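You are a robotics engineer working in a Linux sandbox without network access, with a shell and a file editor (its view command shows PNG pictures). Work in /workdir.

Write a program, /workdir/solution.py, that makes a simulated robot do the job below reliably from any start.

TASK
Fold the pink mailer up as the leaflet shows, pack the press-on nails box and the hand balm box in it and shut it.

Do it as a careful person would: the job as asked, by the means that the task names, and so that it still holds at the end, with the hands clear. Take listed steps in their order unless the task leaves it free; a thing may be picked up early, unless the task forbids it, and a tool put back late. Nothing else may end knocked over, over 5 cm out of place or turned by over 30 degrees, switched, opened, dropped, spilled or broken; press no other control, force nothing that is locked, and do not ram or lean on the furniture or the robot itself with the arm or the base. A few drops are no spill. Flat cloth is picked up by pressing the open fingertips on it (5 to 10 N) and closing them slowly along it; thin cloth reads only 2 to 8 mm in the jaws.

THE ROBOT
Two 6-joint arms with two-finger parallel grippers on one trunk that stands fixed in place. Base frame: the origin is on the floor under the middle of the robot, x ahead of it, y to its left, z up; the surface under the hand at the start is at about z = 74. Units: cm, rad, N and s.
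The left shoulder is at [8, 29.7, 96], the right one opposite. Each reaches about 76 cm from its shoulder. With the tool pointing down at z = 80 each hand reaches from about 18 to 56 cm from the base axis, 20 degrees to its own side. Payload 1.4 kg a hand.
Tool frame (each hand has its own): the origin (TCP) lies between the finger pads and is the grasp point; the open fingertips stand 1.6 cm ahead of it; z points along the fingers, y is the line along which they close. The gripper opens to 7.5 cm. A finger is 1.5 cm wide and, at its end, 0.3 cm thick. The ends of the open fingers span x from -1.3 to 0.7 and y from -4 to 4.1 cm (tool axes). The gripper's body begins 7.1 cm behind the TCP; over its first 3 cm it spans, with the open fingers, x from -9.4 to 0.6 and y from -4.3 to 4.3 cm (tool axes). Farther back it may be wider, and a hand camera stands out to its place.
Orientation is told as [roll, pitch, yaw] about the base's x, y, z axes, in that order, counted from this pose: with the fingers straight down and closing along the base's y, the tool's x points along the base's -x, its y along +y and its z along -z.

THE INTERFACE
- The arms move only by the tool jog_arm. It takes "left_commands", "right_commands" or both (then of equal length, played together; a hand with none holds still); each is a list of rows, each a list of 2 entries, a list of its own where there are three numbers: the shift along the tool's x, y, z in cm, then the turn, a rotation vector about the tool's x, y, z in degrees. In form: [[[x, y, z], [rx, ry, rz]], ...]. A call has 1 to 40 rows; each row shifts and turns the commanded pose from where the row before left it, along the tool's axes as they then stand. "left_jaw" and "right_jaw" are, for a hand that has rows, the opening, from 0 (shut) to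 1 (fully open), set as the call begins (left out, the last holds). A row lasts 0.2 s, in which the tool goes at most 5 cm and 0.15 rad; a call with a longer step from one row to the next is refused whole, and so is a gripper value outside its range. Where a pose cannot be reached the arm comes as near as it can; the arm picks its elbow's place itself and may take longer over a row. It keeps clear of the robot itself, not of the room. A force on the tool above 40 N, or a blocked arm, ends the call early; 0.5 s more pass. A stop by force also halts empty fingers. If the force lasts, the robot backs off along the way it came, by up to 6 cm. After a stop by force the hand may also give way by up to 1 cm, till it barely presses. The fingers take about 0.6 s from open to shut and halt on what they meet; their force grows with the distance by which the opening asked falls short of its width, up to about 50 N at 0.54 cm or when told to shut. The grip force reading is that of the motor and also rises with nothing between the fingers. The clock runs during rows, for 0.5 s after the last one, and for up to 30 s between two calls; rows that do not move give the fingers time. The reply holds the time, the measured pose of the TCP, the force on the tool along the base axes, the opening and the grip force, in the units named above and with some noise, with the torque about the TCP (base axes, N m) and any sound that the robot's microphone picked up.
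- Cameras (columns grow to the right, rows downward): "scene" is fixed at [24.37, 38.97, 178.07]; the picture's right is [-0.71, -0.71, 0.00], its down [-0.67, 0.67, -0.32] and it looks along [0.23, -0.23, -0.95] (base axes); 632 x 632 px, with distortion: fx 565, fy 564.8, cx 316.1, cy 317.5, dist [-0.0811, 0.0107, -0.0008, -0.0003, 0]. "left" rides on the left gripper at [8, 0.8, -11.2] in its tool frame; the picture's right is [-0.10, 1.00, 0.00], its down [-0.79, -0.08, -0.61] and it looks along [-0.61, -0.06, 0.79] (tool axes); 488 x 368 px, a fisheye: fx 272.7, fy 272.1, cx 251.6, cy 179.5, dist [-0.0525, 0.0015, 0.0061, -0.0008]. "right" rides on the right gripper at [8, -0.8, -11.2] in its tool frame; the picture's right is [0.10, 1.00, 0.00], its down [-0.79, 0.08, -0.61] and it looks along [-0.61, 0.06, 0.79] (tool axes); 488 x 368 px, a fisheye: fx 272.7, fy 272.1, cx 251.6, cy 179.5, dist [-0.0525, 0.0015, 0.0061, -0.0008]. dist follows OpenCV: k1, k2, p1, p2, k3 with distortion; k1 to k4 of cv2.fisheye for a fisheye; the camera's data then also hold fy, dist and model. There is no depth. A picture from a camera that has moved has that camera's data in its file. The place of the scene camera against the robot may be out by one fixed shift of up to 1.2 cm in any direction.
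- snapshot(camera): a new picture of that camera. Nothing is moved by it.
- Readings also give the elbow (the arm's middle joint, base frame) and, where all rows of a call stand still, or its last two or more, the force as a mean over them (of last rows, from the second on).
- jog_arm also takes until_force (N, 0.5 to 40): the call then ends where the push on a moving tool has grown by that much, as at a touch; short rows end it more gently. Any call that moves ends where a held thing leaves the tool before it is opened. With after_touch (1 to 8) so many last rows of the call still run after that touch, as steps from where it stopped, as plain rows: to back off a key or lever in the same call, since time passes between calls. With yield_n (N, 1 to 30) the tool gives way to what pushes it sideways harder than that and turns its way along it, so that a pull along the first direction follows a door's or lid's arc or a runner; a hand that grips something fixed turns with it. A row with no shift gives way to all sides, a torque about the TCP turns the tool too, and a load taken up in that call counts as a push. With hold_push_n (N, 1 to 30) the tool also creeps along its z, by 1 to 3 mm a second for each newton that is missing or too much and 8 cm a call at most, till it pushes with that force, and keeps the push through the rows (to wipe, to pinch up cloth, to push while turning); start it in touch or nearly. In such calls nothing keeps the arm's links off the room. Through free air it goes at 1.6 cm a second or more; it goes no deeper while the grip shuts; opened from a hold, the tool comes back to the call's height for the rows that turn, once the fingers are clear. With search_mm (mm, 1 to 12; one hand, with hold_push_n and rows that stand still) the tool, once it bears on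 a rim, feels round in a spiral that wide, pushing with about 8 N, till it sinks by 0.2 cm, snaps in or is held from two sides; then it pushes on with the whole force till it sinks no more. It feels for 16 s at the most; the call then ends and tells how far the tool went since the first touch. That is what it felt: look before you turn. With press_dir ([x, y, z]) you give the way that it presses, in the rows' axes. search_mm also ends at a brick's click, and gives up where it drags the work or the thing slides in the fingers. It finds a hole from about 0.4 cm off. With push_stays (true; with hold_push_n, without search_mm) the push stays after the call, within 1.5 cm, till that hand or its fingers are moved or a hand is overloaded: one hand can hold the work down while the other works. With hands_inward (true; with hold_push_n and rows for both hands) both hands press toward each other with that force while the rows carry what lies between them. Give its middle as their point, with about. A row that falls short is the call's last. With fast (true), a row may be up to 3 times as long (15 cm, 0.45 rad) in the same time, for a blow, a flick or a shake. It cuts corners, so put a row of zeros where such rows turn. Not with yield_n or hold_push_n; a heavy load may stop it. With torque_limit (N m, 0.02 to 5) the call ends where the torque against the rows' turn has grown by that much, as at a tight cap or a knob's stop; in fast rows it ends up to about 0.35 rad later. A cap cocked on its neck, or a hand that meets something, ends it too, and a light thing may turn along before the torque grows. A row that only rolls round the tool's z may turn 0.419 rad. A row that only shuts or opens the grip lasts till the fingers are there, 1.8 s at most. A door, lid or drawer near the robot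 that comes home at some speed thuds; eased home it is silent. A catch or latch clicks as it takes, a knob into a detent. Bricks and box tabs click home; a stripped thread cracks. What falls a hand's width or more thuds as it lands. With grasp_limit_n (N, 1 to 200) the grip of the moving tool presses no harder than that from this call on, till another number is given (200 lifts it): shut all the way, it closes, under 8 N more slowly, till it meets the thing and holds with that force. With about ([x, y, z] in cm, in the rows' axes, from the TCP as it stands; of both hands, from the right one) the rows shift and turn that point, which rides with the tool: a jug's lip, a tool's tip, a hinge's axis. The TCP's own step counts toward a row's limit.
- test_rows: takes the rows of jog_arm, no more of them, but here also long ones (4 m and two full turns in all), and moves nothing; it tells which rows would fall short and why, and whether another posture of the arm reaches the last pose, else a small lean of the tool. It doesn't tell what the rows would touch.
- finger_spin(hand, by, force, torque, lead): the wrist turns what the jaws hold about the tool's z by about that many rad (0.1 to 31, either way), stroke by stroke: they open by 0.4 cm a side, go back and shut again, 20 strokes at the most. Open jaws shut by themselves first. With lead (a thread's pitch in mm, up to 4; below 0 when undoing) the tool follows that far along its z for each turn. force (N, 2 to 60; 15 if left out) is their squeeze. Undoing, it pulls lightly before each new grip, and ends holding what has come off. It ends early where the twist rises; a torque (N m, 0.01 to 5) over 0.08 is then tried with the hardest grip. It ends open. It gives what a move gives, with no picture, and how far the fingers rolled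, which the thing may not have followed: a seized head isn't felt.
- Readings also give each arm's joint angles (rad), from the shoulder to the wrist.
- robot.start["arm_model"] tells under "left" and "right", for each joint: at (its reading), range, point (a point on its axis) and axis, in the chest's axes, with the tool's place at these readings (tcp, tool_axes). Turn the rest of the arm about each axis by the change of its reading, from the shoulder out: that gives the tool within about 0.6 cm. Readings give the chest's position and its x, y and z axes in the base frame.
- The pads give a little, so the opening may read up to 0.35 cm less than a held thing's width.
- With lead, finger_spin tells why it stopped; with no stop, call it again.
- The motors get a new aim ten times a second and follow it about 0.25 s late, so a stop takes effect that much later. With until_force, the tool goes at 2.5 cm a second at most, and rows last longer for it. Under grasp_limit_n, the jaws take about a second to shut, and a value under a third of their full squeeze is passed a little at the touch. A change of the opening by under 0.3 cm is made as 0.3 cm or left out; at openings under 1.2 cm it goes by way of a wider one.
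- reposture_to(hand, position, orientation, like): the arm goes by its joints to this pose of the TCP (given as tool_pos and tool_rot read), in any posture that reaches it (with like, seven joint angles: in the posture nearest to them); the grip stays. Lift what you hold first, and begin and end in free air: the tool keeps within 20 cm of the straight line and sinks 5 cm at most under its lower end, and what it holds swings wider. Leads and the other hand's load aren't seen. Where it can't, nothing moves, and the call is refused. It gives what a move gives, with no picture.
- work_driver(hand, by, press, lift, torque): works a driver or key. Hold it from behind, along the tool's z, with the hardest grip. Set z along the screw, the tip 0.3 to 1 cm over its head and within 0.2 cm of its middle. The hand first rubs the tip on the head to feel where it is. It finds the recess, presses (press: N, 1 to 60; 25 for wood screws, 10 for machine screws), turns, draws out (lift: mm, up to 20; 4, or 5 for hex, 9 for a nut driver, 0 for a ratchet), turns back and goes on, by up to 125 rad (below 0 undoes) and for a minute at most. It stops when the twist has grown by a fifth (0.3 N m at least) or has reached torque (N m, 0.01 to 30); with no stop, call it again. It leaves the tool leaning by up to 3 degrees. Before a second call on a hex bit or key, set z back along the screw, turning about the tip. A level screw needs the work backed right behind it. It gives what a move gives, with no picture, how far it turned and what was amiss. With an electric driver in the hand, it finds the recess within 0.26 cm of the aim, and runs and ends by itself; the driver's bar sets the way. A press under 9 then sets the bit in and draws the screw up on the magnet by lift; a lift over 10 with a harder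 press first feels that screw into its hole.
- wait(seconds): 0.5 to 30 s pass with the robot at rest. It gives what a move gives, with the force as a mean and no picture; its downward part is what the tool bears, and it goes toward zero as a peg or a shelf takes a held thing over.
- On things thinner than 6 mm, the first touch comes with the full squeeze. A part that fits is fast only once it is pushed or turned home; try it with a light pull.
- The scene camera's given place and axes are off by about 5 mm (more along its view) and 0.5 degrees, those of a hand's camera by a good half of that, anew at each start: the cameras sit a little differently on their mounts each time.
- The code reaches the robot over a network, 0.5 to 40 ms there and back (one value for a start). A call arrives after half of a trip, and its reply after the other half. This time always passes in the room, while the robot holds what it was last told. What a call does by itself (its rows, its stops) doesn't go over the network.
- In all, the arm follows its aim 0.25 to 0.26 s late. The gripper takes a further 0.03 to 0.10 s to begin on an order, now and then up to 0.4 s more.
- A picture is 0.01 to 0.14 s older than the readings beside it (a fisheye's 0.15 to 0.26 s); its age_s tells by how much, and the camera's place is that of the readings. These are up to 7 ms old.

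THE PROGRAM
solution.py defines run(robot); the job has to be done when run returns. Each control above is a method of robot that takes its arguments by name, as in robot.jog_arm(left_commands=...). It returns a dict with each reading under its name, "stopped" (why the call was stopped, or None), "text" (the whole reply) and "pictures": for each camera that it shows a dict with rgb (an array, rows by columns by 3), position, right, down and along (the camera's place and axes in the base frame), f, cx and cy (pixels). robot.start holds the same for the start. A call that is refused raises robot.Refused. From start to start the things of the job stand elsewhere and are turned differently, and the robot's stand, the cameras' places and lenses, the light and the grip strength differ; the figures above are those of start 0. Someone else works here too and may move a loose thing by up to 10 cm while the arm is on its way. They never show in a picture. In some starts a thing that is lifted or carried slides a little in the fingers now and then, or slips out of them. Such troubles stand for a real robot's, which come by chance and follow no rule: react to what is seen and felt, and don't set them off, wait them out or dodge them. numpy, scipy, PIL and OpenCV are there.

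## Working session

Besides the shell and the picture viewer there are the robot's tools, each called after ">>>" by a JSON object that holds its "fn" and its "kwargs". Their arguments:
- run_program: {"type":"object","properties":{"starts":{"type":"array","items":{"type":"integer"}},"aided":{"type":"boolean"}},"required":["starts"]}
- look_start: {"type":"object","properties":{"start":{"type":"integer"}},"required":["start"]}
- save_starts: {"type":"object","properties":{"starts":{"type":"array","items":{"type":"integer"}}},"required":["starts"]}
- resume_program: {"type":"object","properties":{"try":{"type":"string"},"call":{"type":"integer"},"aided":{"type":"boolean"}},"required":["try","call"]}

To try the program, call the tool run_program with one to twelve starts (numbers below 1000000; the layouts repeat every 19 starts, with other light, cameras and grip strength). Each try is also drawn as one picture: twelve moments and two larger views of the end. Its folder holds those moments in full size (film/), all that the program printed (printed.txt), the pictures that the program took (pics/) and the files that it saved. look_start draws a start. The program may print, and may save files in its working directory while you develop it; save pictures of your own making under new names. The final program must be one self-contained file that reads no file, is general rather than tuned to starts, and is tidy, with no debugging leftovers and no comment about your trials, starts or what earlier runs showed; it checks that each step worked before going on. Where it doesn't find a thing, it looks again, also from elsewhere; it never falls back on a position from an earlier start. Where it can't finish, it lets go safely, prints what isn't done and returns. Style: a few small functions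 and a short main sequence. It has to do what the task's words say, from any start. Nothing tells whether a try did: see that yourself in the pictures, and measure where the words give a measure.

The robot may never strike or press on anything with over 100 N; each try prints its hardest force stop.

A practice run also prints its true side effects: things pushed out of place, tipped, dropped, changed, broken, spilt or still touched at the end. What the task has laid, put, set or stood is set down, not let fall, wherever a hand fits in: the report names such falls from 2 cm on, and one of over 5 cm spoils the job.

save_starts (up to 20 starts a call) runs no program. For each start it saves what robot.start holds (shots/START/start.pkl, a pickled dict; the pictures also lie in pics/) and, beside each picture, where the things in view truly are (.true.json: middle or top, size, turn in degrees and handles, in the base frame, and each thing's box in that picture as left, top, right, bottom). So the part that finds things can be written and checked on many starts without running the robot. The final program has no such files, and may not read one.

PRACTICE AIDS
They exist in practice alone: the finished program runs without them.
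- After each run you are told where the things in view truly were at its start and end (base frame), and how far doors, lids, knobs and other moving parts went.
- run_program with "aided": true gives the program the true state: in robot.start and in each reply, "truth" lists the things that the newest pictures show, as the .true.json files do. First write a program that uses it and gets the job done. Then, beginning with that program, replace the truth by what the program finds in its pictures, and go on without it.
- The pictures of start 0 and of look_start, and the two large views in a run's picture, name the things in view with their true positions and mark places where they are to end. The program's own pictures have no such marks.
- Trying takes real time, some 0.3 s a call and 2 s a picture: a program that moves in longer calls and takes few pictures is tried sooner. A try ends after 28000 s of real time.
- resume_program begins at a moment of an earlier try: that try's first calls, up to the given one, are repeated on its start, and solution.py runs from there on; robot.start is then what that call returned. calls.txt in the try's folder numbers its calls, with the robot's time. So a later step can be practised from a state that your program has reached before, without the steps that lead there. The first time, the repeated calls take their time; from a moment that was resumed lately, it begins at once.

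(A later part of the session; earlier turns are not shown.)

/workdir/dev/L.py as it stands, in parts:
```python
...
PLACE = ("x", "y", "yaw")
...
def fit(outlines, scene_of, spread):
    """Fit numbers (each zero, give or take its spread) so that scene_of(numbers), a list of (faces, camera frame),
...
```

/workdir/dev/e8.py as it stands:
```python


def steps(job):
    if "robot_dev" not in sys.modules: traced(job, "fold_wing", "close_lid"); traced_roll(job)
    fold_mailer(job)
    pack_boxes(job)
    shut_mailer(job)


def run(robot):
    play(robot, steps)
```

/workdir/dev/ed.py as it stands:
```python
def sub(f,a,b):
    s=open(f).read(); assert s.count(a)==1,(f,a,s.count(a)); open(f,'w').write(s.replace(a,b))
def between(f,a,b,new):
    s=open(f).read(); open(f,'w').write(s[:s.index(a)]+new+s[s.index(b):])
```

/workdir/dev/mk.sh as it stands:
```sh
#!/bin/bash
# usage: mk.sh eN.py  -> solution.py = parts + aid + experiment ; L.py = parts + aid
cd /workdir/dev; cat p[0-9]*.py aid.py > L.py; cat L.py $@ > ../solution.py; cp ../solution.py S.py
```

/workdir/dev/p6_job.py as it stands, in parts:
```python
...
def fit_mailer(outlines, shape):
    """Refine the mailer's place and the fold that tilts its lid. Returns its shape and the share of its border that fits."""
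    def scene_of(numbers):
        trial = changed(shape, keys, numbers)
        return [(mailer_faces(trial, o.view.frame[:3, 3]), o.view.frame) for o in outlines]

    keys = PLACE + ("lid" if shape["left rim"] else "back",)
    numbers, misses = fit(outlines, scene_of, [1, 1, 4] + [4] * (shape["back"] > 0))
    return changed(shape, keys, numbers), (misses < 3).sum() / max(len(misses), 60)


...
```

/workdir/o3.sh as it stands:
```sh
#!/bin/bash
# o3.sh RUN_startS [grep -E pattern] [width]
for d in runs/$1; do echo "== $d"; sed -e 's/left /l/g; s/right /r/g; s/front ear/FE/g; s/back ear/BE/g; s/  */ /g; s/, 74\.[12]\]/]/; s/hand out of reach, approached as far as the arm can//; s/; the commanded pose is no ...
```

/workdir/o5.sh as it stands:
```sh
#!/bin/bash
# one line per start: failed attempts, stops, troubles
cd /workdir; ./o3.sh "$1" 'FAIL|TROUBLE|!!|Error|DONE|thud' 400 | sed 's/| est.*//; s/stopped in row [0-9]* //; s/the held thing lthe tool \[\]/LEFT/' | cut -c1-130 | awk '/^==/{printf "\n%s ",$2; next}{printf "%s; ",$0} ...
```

```bash
cd /workdir; tail -n 14 runs/071_start5/out.txt | cut -c1-200; ./o5.sh '071*'
```

```text
  File "solution.py", line 913, in raise_back
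    job.watch("right", "back")
    ~~~~~~~~~^^^^^^^^^^^^^^^^^
  File "solution.py", line 648, in watch
    self.track(["scene", hand], fold)
    ~~~~~~~~~~^^^^^^^^^^^^^^^^^^^^^^^
  File "solution.py", line 634, in track
    fits = [fit_mailer(outlines, self.shape)]
            ~~~~~~~~~~^^^^^^^^^^^^^^^^^^^^^^
  File "solution.py", line 550, in fit_mailer
    numbers, misses = fit(outlines, scene_of, [1, 1, 4] + [4] * (shape["back"] > 0))
                                                          ~~~~^~~~~~~~~~~~~~~~~~~~~
TypeError: can't multiply sequence by non-int of type 'numpy.bool'


071_start0 209 raise_back; TypeError: can't multiply sequence by non-int of type 'numpy.bool'; 
071_start11 209 raise_back; TypeError: can't multiply sequence by non-int of type 'numpy.bool'; 
071_start13 209 raise_back; TypeError: can't multiply sequence by non-int of type 'numpy.bool'; 
071_start18 70 lBE; 229 fold_back_ear r; 272 raise_back; TypeError: can't multiply sequence by non-int of type 'numpy.bool'; 
071_start2 206 fold_back_ear r; 249 raise_back; TypeError: can't multiply sequence by non-int of type 'numpy.bool'; 
071_start4 212 raise_back; TypeError: can't multiply sequence by non-int of type 'numpy.bool'; 
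071_start5 210 raise_back; TypeError: can't multiply sequence by non-int of type 'numpy.bool'; 
071_start6 221 raise_back; TypeError: can't multiply sequence by non-int of type 'numpy.bool'; 
071_start7 209 raise_back; TypeError: can't multiply sequence by non-int of type 'numpy.bool'; 
071_start9 221 raise_back; TypeError: can't multiply sequence by non-int of type 'numpy.bool'; 
```

```bash
cd /workdir/dev; cat p3_model.py p4_see.py p5_eyes.py; cat vis6.py; cat dv.py | head -40
```

```text
# ---------------------------------------------------------------- the mailer's die cut
# Mailer axes: x to its right, y toward its lid, z up; the origin is under the middle of its floor.

CARD = 0.3
HALF_LENGTH, HALF_DEPTH, HEIGHT = 9.32, 5.65, 5.81
EAR_HINGE, EAR_LENGTH = 8.98, 5.17
RIM, INNER = 0.67, 5.6
WING_HINGE, LID, TUCK = 8.2, 11.0, 5.1
EAR_OUTLINE = [(0.35, 0), (0.35, 4.77), (0.75, EAR_LENGTH), (4.18, EAR_LENGTH), (5.47, 2.62), (5.62, 0)]
WING_OUTLINE = [(0.26, 0), (0.7, 1.3), (1.5, 2.4), (2.55, 3.3), (5, 4.8), (8.65, 4.8), (10.34, 0)]


def die_cut():
    """Each panel's parent, hinge frame in that parent, and outline (along the hinge, away from it)."""
    def mirrored(*half):
        return np.vstack([half, np.array(half)[::-1] * [-1, 1]])

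    def strip(half, depth):
        return mirrored((half, 0), (half, depth))

    def end_flap(parent, end, hinge, outline):
        return parent, flat_pose(end * hinge, 0, -90 * end, 0), np.array(outline) * [-end, 1]

    panels = {"floor": (None, flat_pose(0, 0, 0, CARD / 2), strip(HALF_LENGTH, 2 * HALF_DEPTH) - [0, HALF_DEPTH]),
              "front": ("floor", flat_pose(0, -HALF_DEPTH, 180, 0), strip(EAR_HINGE, 5.75)),
              "back": ("floor", flat_pose(0, HALF_DEPTH, 0, 0), strip(EAR_HINGE, HEIGHT)),
              "lid": ("back", flat_pose(0, HEIGHT, 0, 0), strip(WING_HINGE, LID)),
              "tuck": ("lid", flat_pose(0, LID, 0, 0), mirrored((7.7, 0), (7.7, 3.2), (7.1, 4.5), (5.8, TUCK)))}
    for side, s in SIDE.items():
        panels[side + " outer"] = "floor", flat_pose(s * HALF_LENGTH, 0, -90 * s, 0), strip(5.82, HEIGHT)
        panels[side + " rim"] = side + " outer", flat_pose(0, HEIGHT, 0, 0), strip(5.38, RIM)
        panels[side + " inner"] = side + " rim", flat_pose(0, RIM, 0, 0), mirrored((5.38, 0), (5.15, INNER))
        panels[side + " front ear"] = end_flap("front", -s, EAR_HINGE, EAR_OUTLINE)
        panels[side + " back ear"] = end_flap("back", s, EAR_HINGE, EAR_OUTLINE)
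        panels[side + " wing"] = end_flap("lid", s, WING_HINGE, WING_OUTLINE)
    return panels


PANELS = die_cut()
FLAT = dict.fromkeys(PANELS, 0.0)
PLACE = ("x", "y", "yaw")


def mailer_frame(shape):
    return flat_pose(*(shape[k] for k in PLACE))


def changed(shape, keys, amounts):
    return {**shape, **{k: shape[k] + a for k, a in zip(keys, amounts)}}


def folded(shape, fold, angle):
    """The shape with one fold at another angle; the tuck flap is square only under a shut lid."""
    return {**shape, fold: angle, **({"tuck": 90 if angle > 80 else 52} if fold == "lid" else {})}


def panel_frames(shape):
    """Where each panel is, for a shape: the mailer's x, y and yaw and the angle of each fold."""
    frames = {None: mailer_frame(shape)}
    for name, (parent, hinge, _) in PANELS.items():
        frames[name] = frames[parent] @ hinge @ pose(turn(X, shape[name]))
    return frames


def along_outline(outline):
    corners = np.c_[outline, np.zeros(len(outline))]
    return np.vstack([np.linspace(a, b, int(norm(b - a) / 0.6) + 1, endpoint=False)
                      for a, b in zip(corners, np.roll(corners, -1, 0))])


EDGES = {name: along_outline(panel[2]) for name, panel in PANELS.items()}


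def mailer_faces(shape, eye):
    """Points round the face of each panel that is turned toward the eye."""
    frames = panel_frames(shape)
    return [apply(frames[n], e + Z * CARD / 2 * np.sign((eye - frames[n][:3, 3]) @ frames[n][:3, 2])) for n, e in EDGES.items()]


# ---------------------------------------------------------------- pictures

COLOURS = {"grey": (0.03, -0.05), "wood": (0.16, -0.29), "pink": (0.3, -0.01), "red": (0.9, 0.05),
           "purple": (0.25, 0.3), "green": (-0.25, -0.18), "teal": (-0.45, 0.05), "blue": (-0.3, 0.4)}
CELL = 0.4
GRID = np.stack(np.meshgrid(np.arange(-10, 100, CELL), np.arange(-70, 80, CELL), 0), -1)[:, :, 0]


def cells(points):
    return (np.asarray(points)[..., :2] - GRID[0, 0, :2]) / CELL


def best_match(evidence, outlines_at, yaws):
    """Slide and turn a figure over a map of evidence. Returns the share of it that is borne out, its x, y and yaw."""
    found = []
    for yaw in yaws:
        outlines = [outline[:, :2] / CELL for outline in outlines_at(yaw)]
        low, high = np.vstack(outlines).min(0), np.vstack(outlines).max(0)
        figure = np.zeros((high - low + 2).astype(int)[::-1], np.float32)
        for outline in outlines:
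            cv2.fillPoly(figure, [np.round(outline - low).astype(np.int32)], 1)
        _, score, _, corner = cv2.minMaxLoc(cv2.matchTemplate(evidence, figure / figure.sum(), cv2.TM_CCORR))
        found.append((score, *((corner - low) * CELL + GRID[0, 0, :2]), yaw))
    return max(found)


def colour_masks(rgb, level):
    """Sort the pixels by hue (log red and log blue over green), allowing for the camera's colour cast."""
    hue = level[..., [0, 2]] - level[..., [1]]
    lit, known = rgb.max(2) > 45, np.array(list(COLOURS.values()), np.float32)
    for _ in range(2):
        label = np.argmin([((hue - c) ** 2).sum(2) for c in known], 0)
        casts = [np.median(hue[lit & (label == k)] - known[k], 0) for k in range(3) if (lit & (label == k)).sum() > 2000]
        hue = hue - np.sum(casts, 0) / 3
    return {name: np.where(lit, label, 0) == k for k, name in enumerate(COLOURS)}


def opened(mask, size):
    return cv2.morphologyEx(mask.astype(np.uint8), cv2.MORPH_OPEN, np.ones((size, size), np.uint8)) > 0


def distance_to(mask):
    return cv2.distanceTransform((~mask).astype(np.uint8), cv2.DIST_L2, cv2.DIST_MASK_PRECISE)


def sample(image, pixels):
    return map_coordinates(image, [pixels[..., 1], pixels[..., 0]], output=float, order=1, mode="nearest")


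def largest(mask):
    _, labels, stats, _ = cv2.connectedComponentsWithStats(mask.astype(np.uint8))
    return labels == 1 + np.argmax(np.r_[stats[1:, cv2.CC_STAT_AREA], 0])


def camera_frame(picture):
    axes = np.array([picture[k] for k in ("right", "down", "along")]).T
    return pose(Rotation.from_matrix(axes).as_matrix(), picture["position"])


class View:
    """One picture, its colours and its camera."""

    def __init__(self, picture):
        self.picture = picture
        self.frame = camera_frame(picture)
        level = np.log(cv2.GaussianBlur(picture["rgb"].astype(np.float32), (0, 0), 0.8) + 8)
        self.masks = colour_masks(picture["rgb"], level)
        self.masks["wood"] &= level[..., 0] > np.percentile(level[..., 0], 85) - 0.7
        bright = np.median(level[..., 1][self.masks["wood"] | self.masks["pink"]])
        self.masks["white"] = self.masks["grey"] & (level[..., 2] > bright - 0.05)
        self.masks["black"] = self.masks["grey"] & (level[..., 1] < bright - 1.0)
        self.gradient = np.hypot(cv2.Sobel(level[..., 1], -1, 1, 0), cv2.Sobel(level[..., 1], -1, 0, 1))

    def pixels(self, points, frame=None):
        p, k = self.picture, self.picture["dist"]
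        x, y, z = np.moveaxis(apply(inv(self.frame if frame is None else frame), points), -1, 0)
        r = np.hypot(x, y) + 1e-9
        t = np.arctan2(r, z) if p["model"] == "fisheye" else r / z
        scale = t * np.polyval([*(k if p["model"] == "fisheye" else k[:2])[::-1], 1], np.minimum(t * t, 2.5)) / r
        return np.stack([x * scale * p["f"] + p["cx"], y * scale * p["fy"] + p["cy"]], -1)

    def from_above(self, image, z=TABLE):
        """The image laid out over the cells of GRID, as if all that it shows were at height z."""
        pixels = self.pixels(GRID + z * Z).astype(np.float32)
        return cv2.remap(image.astype(np.float32), pixels, None, cv2.INTER_LINEAR)

    def draw(self, faces, frame=None, line=cv2.FILLED):
        image = np.zeros(self.picture["rgb"].shape[:2], np.uint8)
        for face in faces:
            cv2.drawContours(image, [np.round(self.pixels(face, frame)).astype(np.int32)], 0, 1, line)
        return image > 0


class Outline:
    """The border of one colour in a view, as a signed distance, and where nothing hides that border."""

    def __init__(self, view, inside, outside):
        self.view, self.inside = view, opened(inside, 3)
        hidden = np.pad(opened(~self.inside & ~opened(outside, 3), 5)[1:-1, 1:-1], 1, constant_values=True)
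        self.outside = ~self.inside & ~hidden
        self.distance = cv2.GaussianBlur(np.minimum(distance_to(self.inside), 99) - np.minimum(distance_to(self.outside), 99), (0, 0), 1)
        self.clear = distance_to(hidden)
        self.contrast = np.clip(view.gradient - 0.15, 0, 0.5) * (self.distance < 3)

    def visible_border(self, faces, frame):
        pixels = self.view.pixels(np.vstack(faces), frame)
        drawn = ~opened(~self.view.draw(faces, frame), 5)
        return (sample(distance_to(~drawn), pixels) < 2) & (sample(self.clear, pixels) > 3)

    def agreement(self, faces):
        """How well faces cover the colour and their edges the contrasts in it."""
        drawn, edges = self.view.draw(faces), self.view.draw(faces, line=3)
        return self.contrast[edges].sum() + (self.inside[drawn].sum() - self.outside[drawn].sum()) / 10


def card_outline(view):
    return Outline(view, view.masks["pink"], view.masks["wood"])


def fit(outlines, scene_of, spread):
    """Fit numbers (each zero, give or take its spread) so that scene_of(numbers), a list of (faces, camera frame),
    lies on the outlines. Returns the numbers and how far each border point still misses, in pixels."""
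    def misses(numbers):
        return np.concatenate([sample(o.distance, o.view.pixels(np.vstack(faces)[pick], frame))
                               for o, pick, (faces, frame) in zip(outlines, picks, scene_of(numbers))])

    spread, z = np.asarray(spread, float), np.zeros(len(spread))
    for tolerance in (12, 6, 3, 1.5, 1.5):
        picks = [o.visible_border(*seen) for o, seen in zip(outlines, scene_of(z * spread))]
        z = least_squares(lambda z: np.r_[soften(misses(z * spread), tolerance), 3 * z], z, max_nfev=8).x
    return z * spread, np.abs(misses(z * spread))


def soften(misses, tolerance):
    return np.sign(misses) * tolerance * np.sqrt(np.log1p((misses / tolerance) ** 2))


def nudged(T, numbers):
    """T turned about its own origin by three numbers and shifted by three more."""
    return pose(turn(numbers[:3]) @ T[:3, :3], T[:3, 3] + numbers[3:6])


def fingertip_shift(view, tool):
    """How far a hand's camera sits from its given place (tool axes), judged by the open fingertips."""
    tips, seen = np.array([[0.6, -3.98, 1.6], [0.6, 3.98, 1.6]]), []
    for x, y in view.pixels(apply(tool, tips)).astype(int):
        patch = cv2.GaussianBlur(view.picture["rgb"][y - 25:y + 35, x - 35:x + 35, 0], (0, 0), 0.8)
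        patch = cv2.resize(patch, None, fx=4, fy=4, interpolation=cv2.INTER_CUBIC)
        rows, columns = np.nonzero(largest(opened(patch <= np.percentile(patch, [5, 60]) @ [0.6, 0.4], 9)))
        seen.append([x - 35 + (columns[rows < rows.min() + 8].mean() - 1.5) / 4, y - 25 + (rows.min() - 1.5) / 4])
    return least_squares(lambda shift: (view.pixels(apply(tool, tips - shift)) - seen).ravel(), np.zeros(3)).x


class Eyes:
    """The three cameras, with what has been learnt about their true places."""

    def __init__(self, robot, arms):
        self.robot, self.arms = robot, arms
        self.mount = {h: inv(arms.read_pose(h)) @ camera_frame(robot.start["pictures"][h]) for h in HANDS}
        self.shift = {h: np.zeros(3) for h in HANDS}
        self.scene_error = np.zeros(6)

    def raw(self, camera):
        return View(self.robot.snapshot(camera=camera)["pictures"][camera])

    def look(self, camera):
        view = self.raw(camera)
        if camera == "scene":
            view.frame = nudged(view.frame, self.scene_error)
        else:
            q = inverse(camera, view.frame @ inv(self.mount[camera])) + self.arms.offset[camera]
            view.frame = forward(camera, q) @ pose(p=self.shift[camera]) @ self.mount[camera]
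        return view

    def sightings(self, hand, views, shape):
        """For each usable view of the flat blank: the joint readings and the hand's true pose."""
        tools = [view.frame @ inv(self.mount[hand]) for view in views]
        self.shift[hand] = np.clip(np.median(list(map(fingertip_shift, views, tools)), 0), -0.7, 0.7)
        mount, found = pose(p=self.shift[hand]) @ self.mount[hand], []
        for view, tool in zip(views, tools):
            faces = mailer_faces(shape, view.frame[:3, 3])
            error, misses = fit([card_outline(view)], lambda e: [(faces, nudged(tool, e) @ mount)], [4, 4, 4, 1.5, 1.5, 1])
            if (misses < 1.5).sum() > max(80, 0.7 * len(misses)):
                found.append((inverse(hand, tool), nudged(tool, error)))
        return found

    def calibrate(self, views, shape):
        """Learn the joint offsets and the scene camera's error from the flat blank. False if it was not seen well."""
        seen = {hand: self.sightings(hand, views[hand], shape) for hand in views}
        if any(len(seen[hand]) < len(views[hand]) for hand in views):
            return False

        def errors(numbers):
            moved = mailer_frame(changed(shape, PLACE, numbers[:3])) @ inv(mailer_frame(shape))
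            parts = [numbers[:3]]
            for hand, offset in zip(seen, numbers[3:].reshape(-1, 6)):
                parts.append(offset / [0.7, 1.2, 1.5, 3, 1.5, 4])
                for q, tool in seen[hand]:
                    miss = inv(forward(hand, q + offset)) @ moved @ tool
                    parts += [turn_vector(miss[:3, :3]) / 0.3, miss[:3, 3] / 0.1]
            return np.concatenate(parts)

        numbers = least_squares(errors, np.zeros(3 + 6 * len(seen))).x
        self.arms.set_offsets(dict(zip(seen, numbers[3:].reshape(-1, 6))))
        shape.update(changed(shape, PLACE, numbers[:3]))
        view = self.raw("scene")
        faces = mailer_faces(shape, view.frame[:3, 3])
        self.scene_error = fit([card_outline(view)], lambda e: [(faces, nudged(view.frame, e))], [0.5] * 3 + [0.8] * 3)[0]
        return True
from dv import *
for d in sorted(sum((glob.glob('/workdir/runs/'+g) for g in sys.argv[1:]),[])):
    L=load(d.split('/')[-1]); out=[]
    for i,e in enumerate(L[:-1]):
        if ('raise_back>watch' in e['tag'] or 'hold_side>watch' in e['tag'] or 'carry>watch' in e['tag']) and e['name']=='snapshot' and L[i+1]['name']!='snapshot' and len(out)<3:
            job,V=replay_job(L,[i,i+1]); A={**truth(L[i-1]['r'])[1],**truth(e['r'])[1]}
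            job.track(list(V),"back"); out.append(f"{A['B']+A.get('lid',0):.0f}/{job.shape['back']:.0f}")
    print(d[-7:],*out,end=' | ')
import robot_dev
from L import *
import glob, time, json
def load(run):
    d=sorted(glob.glob('/workdir/runs/*'))[run] if isinstance(run,int) else sorted(glob.glob(f'/workdir/runs/{run}*'),key=len)[0]
    L=pickle.load(open(d+'/log.pkl','rb'))
    for e in L:
        for p in e['r'].get('pictures',{}).values():
            if 'jpg' in p: p['rgb']=cv2.imdecode(p['jpg'],1)
    return L
NAME={"F":"front","B":"back","lid":"lid","T":"tuck"}
for c,s in (("L","left"),("R","right")):
    NAME.update({c+"o":s+" outer",c+"t":s+" rim",c+"i":s+" inner",c+"F":s+" front ear",c+"B":s+" back ear",c+"w":s+" wing"})
LONG={"pink mailer "+k:NAME[v] for k,v in SHORT.items()}
def true_shape(things_lists, shape=None):
    sh=dict(shape or FLAT); piv={}; c=None
    for T in things_lists:
        for t in T or []:
            if t['name']=='pink mailer': c=t; sh.update(x=t['centre'][0],y=t['centre'][1],yaw=t['yaw'])
            elif 'now' in t: sh[LONG[t['name']]]=t['now']; piv[LONG[t['name']]]=t
    if 'x' not in sh: return sh
    use=[n for n in piv if 'ear' not in n and 'wing' not in n]
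    def res(p):
        f=panel_frames(dict(sh,x=p[0],y=p[1],yaw=p[2]))
        return np.concatenate([f[n][:2,3]-piv[n]['pivot'][:2] for n in use]+[[p[0]-sh['x'],p[1]-sh['y'],(p[2]-sh['yaw'])*0.1]])
    p=least_squares(res,[sh['x'],sh['y'],sh['yaw']]).x
    return dict(sh,x=p[0],y=p[1],yaw=p[2])
def overlay(view,faces,frame=None,col=(255,0,0),im=None,k=1):
    if im is None: im=cv2.resize(view.picture['rgb'][:,:,::-1],None,fx=k,fy=k,interpolation=cv2.INTER_CUBIC)
    for f in faces: cv2.polylines(im,[np.round(((view.pixels(f,frame)+.5)*k-.5)*8).astype(np.int32)],True,col,1,cv2.LINE_AA,3)
    return im
def grid(ims,cols,path='/workdir/v/a.png'):
    ims=list(ims); h,w=ims[0].shape[:2]; ims=[cv2.resize(i,(w,h)) for i in ims]
    while len(ims)%cols: ims.append(ims[0]*0)
    cv2.imwrite(path,np.vstack([np.hstack(ims[i:i+cols]) for i in range(0,len(ims),cols)]))
def nudge(p): return pose(turn(p[:3]),p[3:6])
def rpose(r,h): return pose(Rotation.from_euler("xyz", r[h + "_tool_rot"]).as_matrix() @ DOWN, r[h + "_tool_pos"])
def logged_view(e):
    c=list(e['r']['pictures'])[0]; v=View(e['r']['pictures'][c]); J,E=e['extra']
    if c=='scene': v.frame=nudged(v.frame,E['scene_error'])
```

```bash
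cd /workdir/dev; python3 - <<'E'
from ed import *
sub('p6_job.py','''    keys = PLACE + ("lid" if shape["left rim"] else "back",)
    numbers, misses = fit(outlines, scene_of, [1, 1, 4] + [4] * (shape["back"] > 0))
''','''    keys = (*PLACE, "lid" if shape["left rim"] else "back") if shape["back"] else PLACE
    numbers, misses = fit(outlines, scene_of, [1, 1, 4, 4][:len(keys)])
''')
E
./mk.sh e8.py; sed -n 40,70p dv.py; python3 vis6.py '069_start1*' '069_start5'; grep -h "@@" ../runs/071_start{4,18,2}/out.txt | cut -c1-190
```

```text
    if c=='scene': v.frame=nudged(v.frame,E['scene_error'])
    else: v.frame=forward(c,inverse(c,v.frame@inv(E['mount'][c]))+e['arms']['offset'][c])@pose(p=E['shift'][c])@E['mount'][c]
    return c,v
def replay_job(L, calls):
    """A job whose eyes show logged pictures."""
    job=Job.__new__(Job); vars(job).update(copy.deepcopy(L[calls[0]-1]['extra'][0])); V=dict(logged_view(L[i-1]) for i in calls)
    job.eyes=type('E',(),{'look':staticmethod(lambda c:V[c])})(); return job,V
start11 78/79 87/88 87/87 | start13 83/85 88/87 88/87 | start18 72/72 87/87 87/87 | _start5 86/86 43/43 43/43 | @@ 23 t=32.3 ok calibrate  | est 34.7 11.5 -88.1  | true ([36.4, 11.5, 74.2], -88.0, 0) 
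@@ 31 t=45.0 ok nip_edge right inner  | est 34.7 11.4 -88.3 Ri=14 | true ([36.4, 11.5, 74.2], -88.0, 0) 
@@ 40 t=59.0 ok nip_edge right back ear  | est 34.7 10.7 -88.3 RB=14 | true ([36.4, 11.4, 74.2], -88.0, 0) Ri=14
@@ 49 t=71.9 ok nip_edge left inner  | est 34.6 11.9 -87.3 Li=14 | true ([36.4, 11.9, 74.2], -87.0, 0) Ri=14
@@ 58 t=84.2 ok nip_edge left back ear  | est 34.7 12.1 -87.2 LB=14 Li=14 | true ([36.4, 12.1, 74.2], -87.0, 0) Ri=14
@@ 67 t=98.1 ok nip_edge front  | est 34.5 11.6 -87.9 F=14 Li=14 | true ([36.3, 11.8, 74.2], -88.0, 0) Ri=14 RB=13 LB=13
@@ 97 t=130.2 ok fold_front  | est 34.9 11.9 -88.4 Li=14 | true ([36.5, 11.9, 74.2], -88.0, 0) F=93 Ri=14 RF=-42 LF=-42 RB=13 LB=13
@@ 122 t=157.1 ok fold_front_ear left | est 34.9 11.9 -88.1 Li=14 | true ([36.6, 11.9, 74.2], -88.0, 0) F=90 Ri=14 RF=-42 LF=100 RB=13 LB=13
@@ 147 t=183.9 ok fold_front_ear right | est 34.9 12.0 -87.7 Li=14 | true ([36.6, 12.0, 74.2], -88.0, 0) F=90 Ri=14 RF=100 LF=100 RB=13 LB=13
@@ 170 t=211.8 ok fold_back_ear left | est 35.0 12.0 -87.7 Li=14 | true ([36.6, 12.0, 74.2], -88.0, 0) F=90 Ri=14 RF=100 LF=100 RB=13 LB=101
@@ 193 t=240.1 ok fold_back_ear right | est 34.9 12.0 -87.7 Li=14 | true ([36.6, 12.0, 74.2], -88.0, 0) F=90 Ri=14 RF=100 LF=100 RB=100 LB=101
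@@ 212 t=267.7 FAIL raise_back  | est 34.9 12.0 -87.3 Li=14 LB=102 | true ([36.5, 12.1, 74.2], -87.0, 0) F=90 Ri=14 RF=100 LF=100 RB=100 LB=89
@@ 29 t=42.8 ok calibrate  | est 35.7 15.9 -92.9  | true ([37.1, 15.6, 74.2], -93.0, 0) 
@@ 37 t=55.3 ok nip_edge right inner  | est 35.3 15.0 -92.5 Ri=14 | true ([37.1, 15.6, 74.2], -93.0, 0) 
@@ 46 t=67.9 ok nip_edge right back ear  | est 35.8 15.5 -92.7 RB=14 | true ([37.2, 15.9, 74.2], -93.0, 0) Ri=12
@@ 55 t=80.6 ok nip_edge left inner  | est 36.0 16.0 -92.8 Li=14 RB=14 | true ([37.3, 15.6, 74.2], -93.0, 0) Ri=12
@@ 70 t=97.5 FAIL nip_edge left back ear  | est 36.1 16.5 -92.6 RB=14 | true ([37.4, 16.2, 74.2], -93.0, 0) Ri=12 Li=13
@@ 78 t=110.2 ok nip_edge left back ear  | est 36.1 16.1 -92.8 LB=14 | true ([37.4, 16.2, 74.2], -93.0, 0) Ri=12 Li=13
@@ 87 t=124.2 ok nip_edge front  | est 35.8 15.8 -93.4 F=14 RB=14 | true ([37.4, 15.9, 74.2], -94.0, 0) Ri=12 Li=13 LB=13
@@ 125 t=162.2 ok fold_front  | est 36.2 16.2 -94.4 RB=14 | true ([37.7, 15.9, 74.2], -95.0, 0) F=94 Ri=12 Li=13 RF=-40 LF=-40 LB=13
@@ 150 t=189.5 ok fold_front_ear left | est 36.5 16.3 -94.7 RB=14 | true ([37.8, 15.9, 74.2], -95.0, 0) F=90 Ri=12 Li=13 RF=-40 LF=100 LB=13
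@@ 175 t=217.2 ok fold_front_ear right | est 36.9 16.3 -94.1 RB=14 | true ([38.2, 16.0, 74.2], -95.0, 0) F=90 Ri=12 Li=13 RF=100 LF=100 LB=13
@@ 198 t=244.9 ok fold_back_ear left | est 36.9 16.5 -94.1 RB=14 | true ([38.3, 16.0, 74.2], -95.0, 0) F=90 Ri=12 Li=13 RF=100 LF=100 LB=100
@@ 229 t=287.5 ok nip_edge right back ear  | est 37.0 15.6 -94.4 RB=14 | true ([38.3, 16.0, 74.2], -95.0, 0) F=90 Ri=12 RF=100 LB=100
@@ 229 t=287.5 FAIL fold_back_ear right | est 37.0 15.6 -94.4 RB=14 | true ([38.3, 16.0, 74.2], -95.0, 0) F=90 Ri=12 RF=100 LB=100
@@ 253 t=315.7 ok fold_back_ear right | est 36.9 16.8 -93.7  | true ([38.3, 16.4, 74.2], -94.0, 0) F=90 Ri=12 Li=13 RF=100 LF=100 RB=98 LB=100
@@ 272 t=343.5 FAIL raise_back  | est 36.9 16.7 -93.1 LB=102 | true ([38.2, 16.5, 74.1], -94.0, 0) F=90 Ri=12 Li=13 RF=100 LF=100 RB=98 LB=89
@@ 20 t=26.1 ok calibrate  | est 35.2 20.1 -93.7  | true ([36.3, 19.9, 74.2], -94.0, 0) 
@@ 28 t=40.0 ok nip_edge right inner  | est 34.8 19.0 -93.0 Ri=14 | true ([36.3, 19.9, 74.2], -94.0, 0) 
@@ 37 t=52.6 ok nip_edge right back ear  | est 35.0 18.8 -92.0 RB=14 | true ([36.3, 19.6, 74.2], -93.0, 0) Ri=16
@@ 46 t=65.4 ok nip_edge left inner  | est 35.3 19.5 -93.4 Li=14 RB=14 | true ([36.4, 19.2, 74.2], -94.0, 0) Ri=16 RB=1
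@@ 55 t=78.2 ok nip_edge left back ear  | est 35.4 19.4 -93.1 LB=14 | true ([36.4, 19.5, 74.2], -94.0, 0) Ri=16 Li=8
@@ 64 t=92.7 ok nip_edge front  | est 35.1 19.3 -93.9 F=14 RB=14 | true ([36.3, 19.4, 74.2], -94.0, 0) Ri=16 Li=8 RB=1 LB=19
@@ 94 t=124.9 ok fold_front  | est 35.7 19.6 -94.6 RB=14 | true ([36.9, 19.4, 74.2], -95.0, 0) F=92 Ri=16 Li=8 RF=-42 LF=-42 RB=1 LB=19
@@ 119 t=152.4 ok fold_front_ear left | est 36.2 20.3 -94.0 RB=14 | true ([37.3, 20.1, 74.2], -94.0, 0) F=89 Ri=16 Li=8 RF=-42 LF=100 RB=1 LB=19
@@ 144 t=179.6 ok fold_front_ear right | est 35.9 20.5 -93.2 RB=14 | true ([37.0, 20.3, 74.2], -94.0, 0) F=90 Ri=16 Li=8 RF=100 LF=100 RB=1 LB=19
@@ 167 t=207.3 ok fold_back_ear left | est 35.9 20.5 -93.2 RB=14 | true ([37.0, 20.3, 74.2], -94.0, 0) F=90 Ri=16 Li=8 RF=100 LF=100 RB=1 LB=101
@@ 206 t=256.9 ok nip_edge right back ear  | est 35.7 19.8 -93.5 RB=14 | true ([37.0, 20.8, 74.2], -95.0, 0) F=90 Ri=16 RF=100 RB=1 LB=101
@@ 206 t=256.9 FAIL fold_back_ear right | est 35.7 19.8 -93.5 RB=14 | true ([37.0, 20.8, 74.2], -95.0, 0) F=90 Ri=16 RF=100 RB=1 LB=101
@@ 230 t=284.9 ok fold_back_ear right | est 35.9 21.1 -93.8  | true ([37.0, 20.9, 74.2], -94.0, 0) F=90 Ri=16 Li=8 RF=100 LF=100 RB=98 LB=100
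@@ 249 t=313.3 FAIL raise_back  | est 35.8 21.2 -92.8 LB=99 | true ([36.9, 21.0, 74.2], -93.0, 0) F=90 Ri=16 Li=8 RF=100 LF=100 RB=98 LB=90
```

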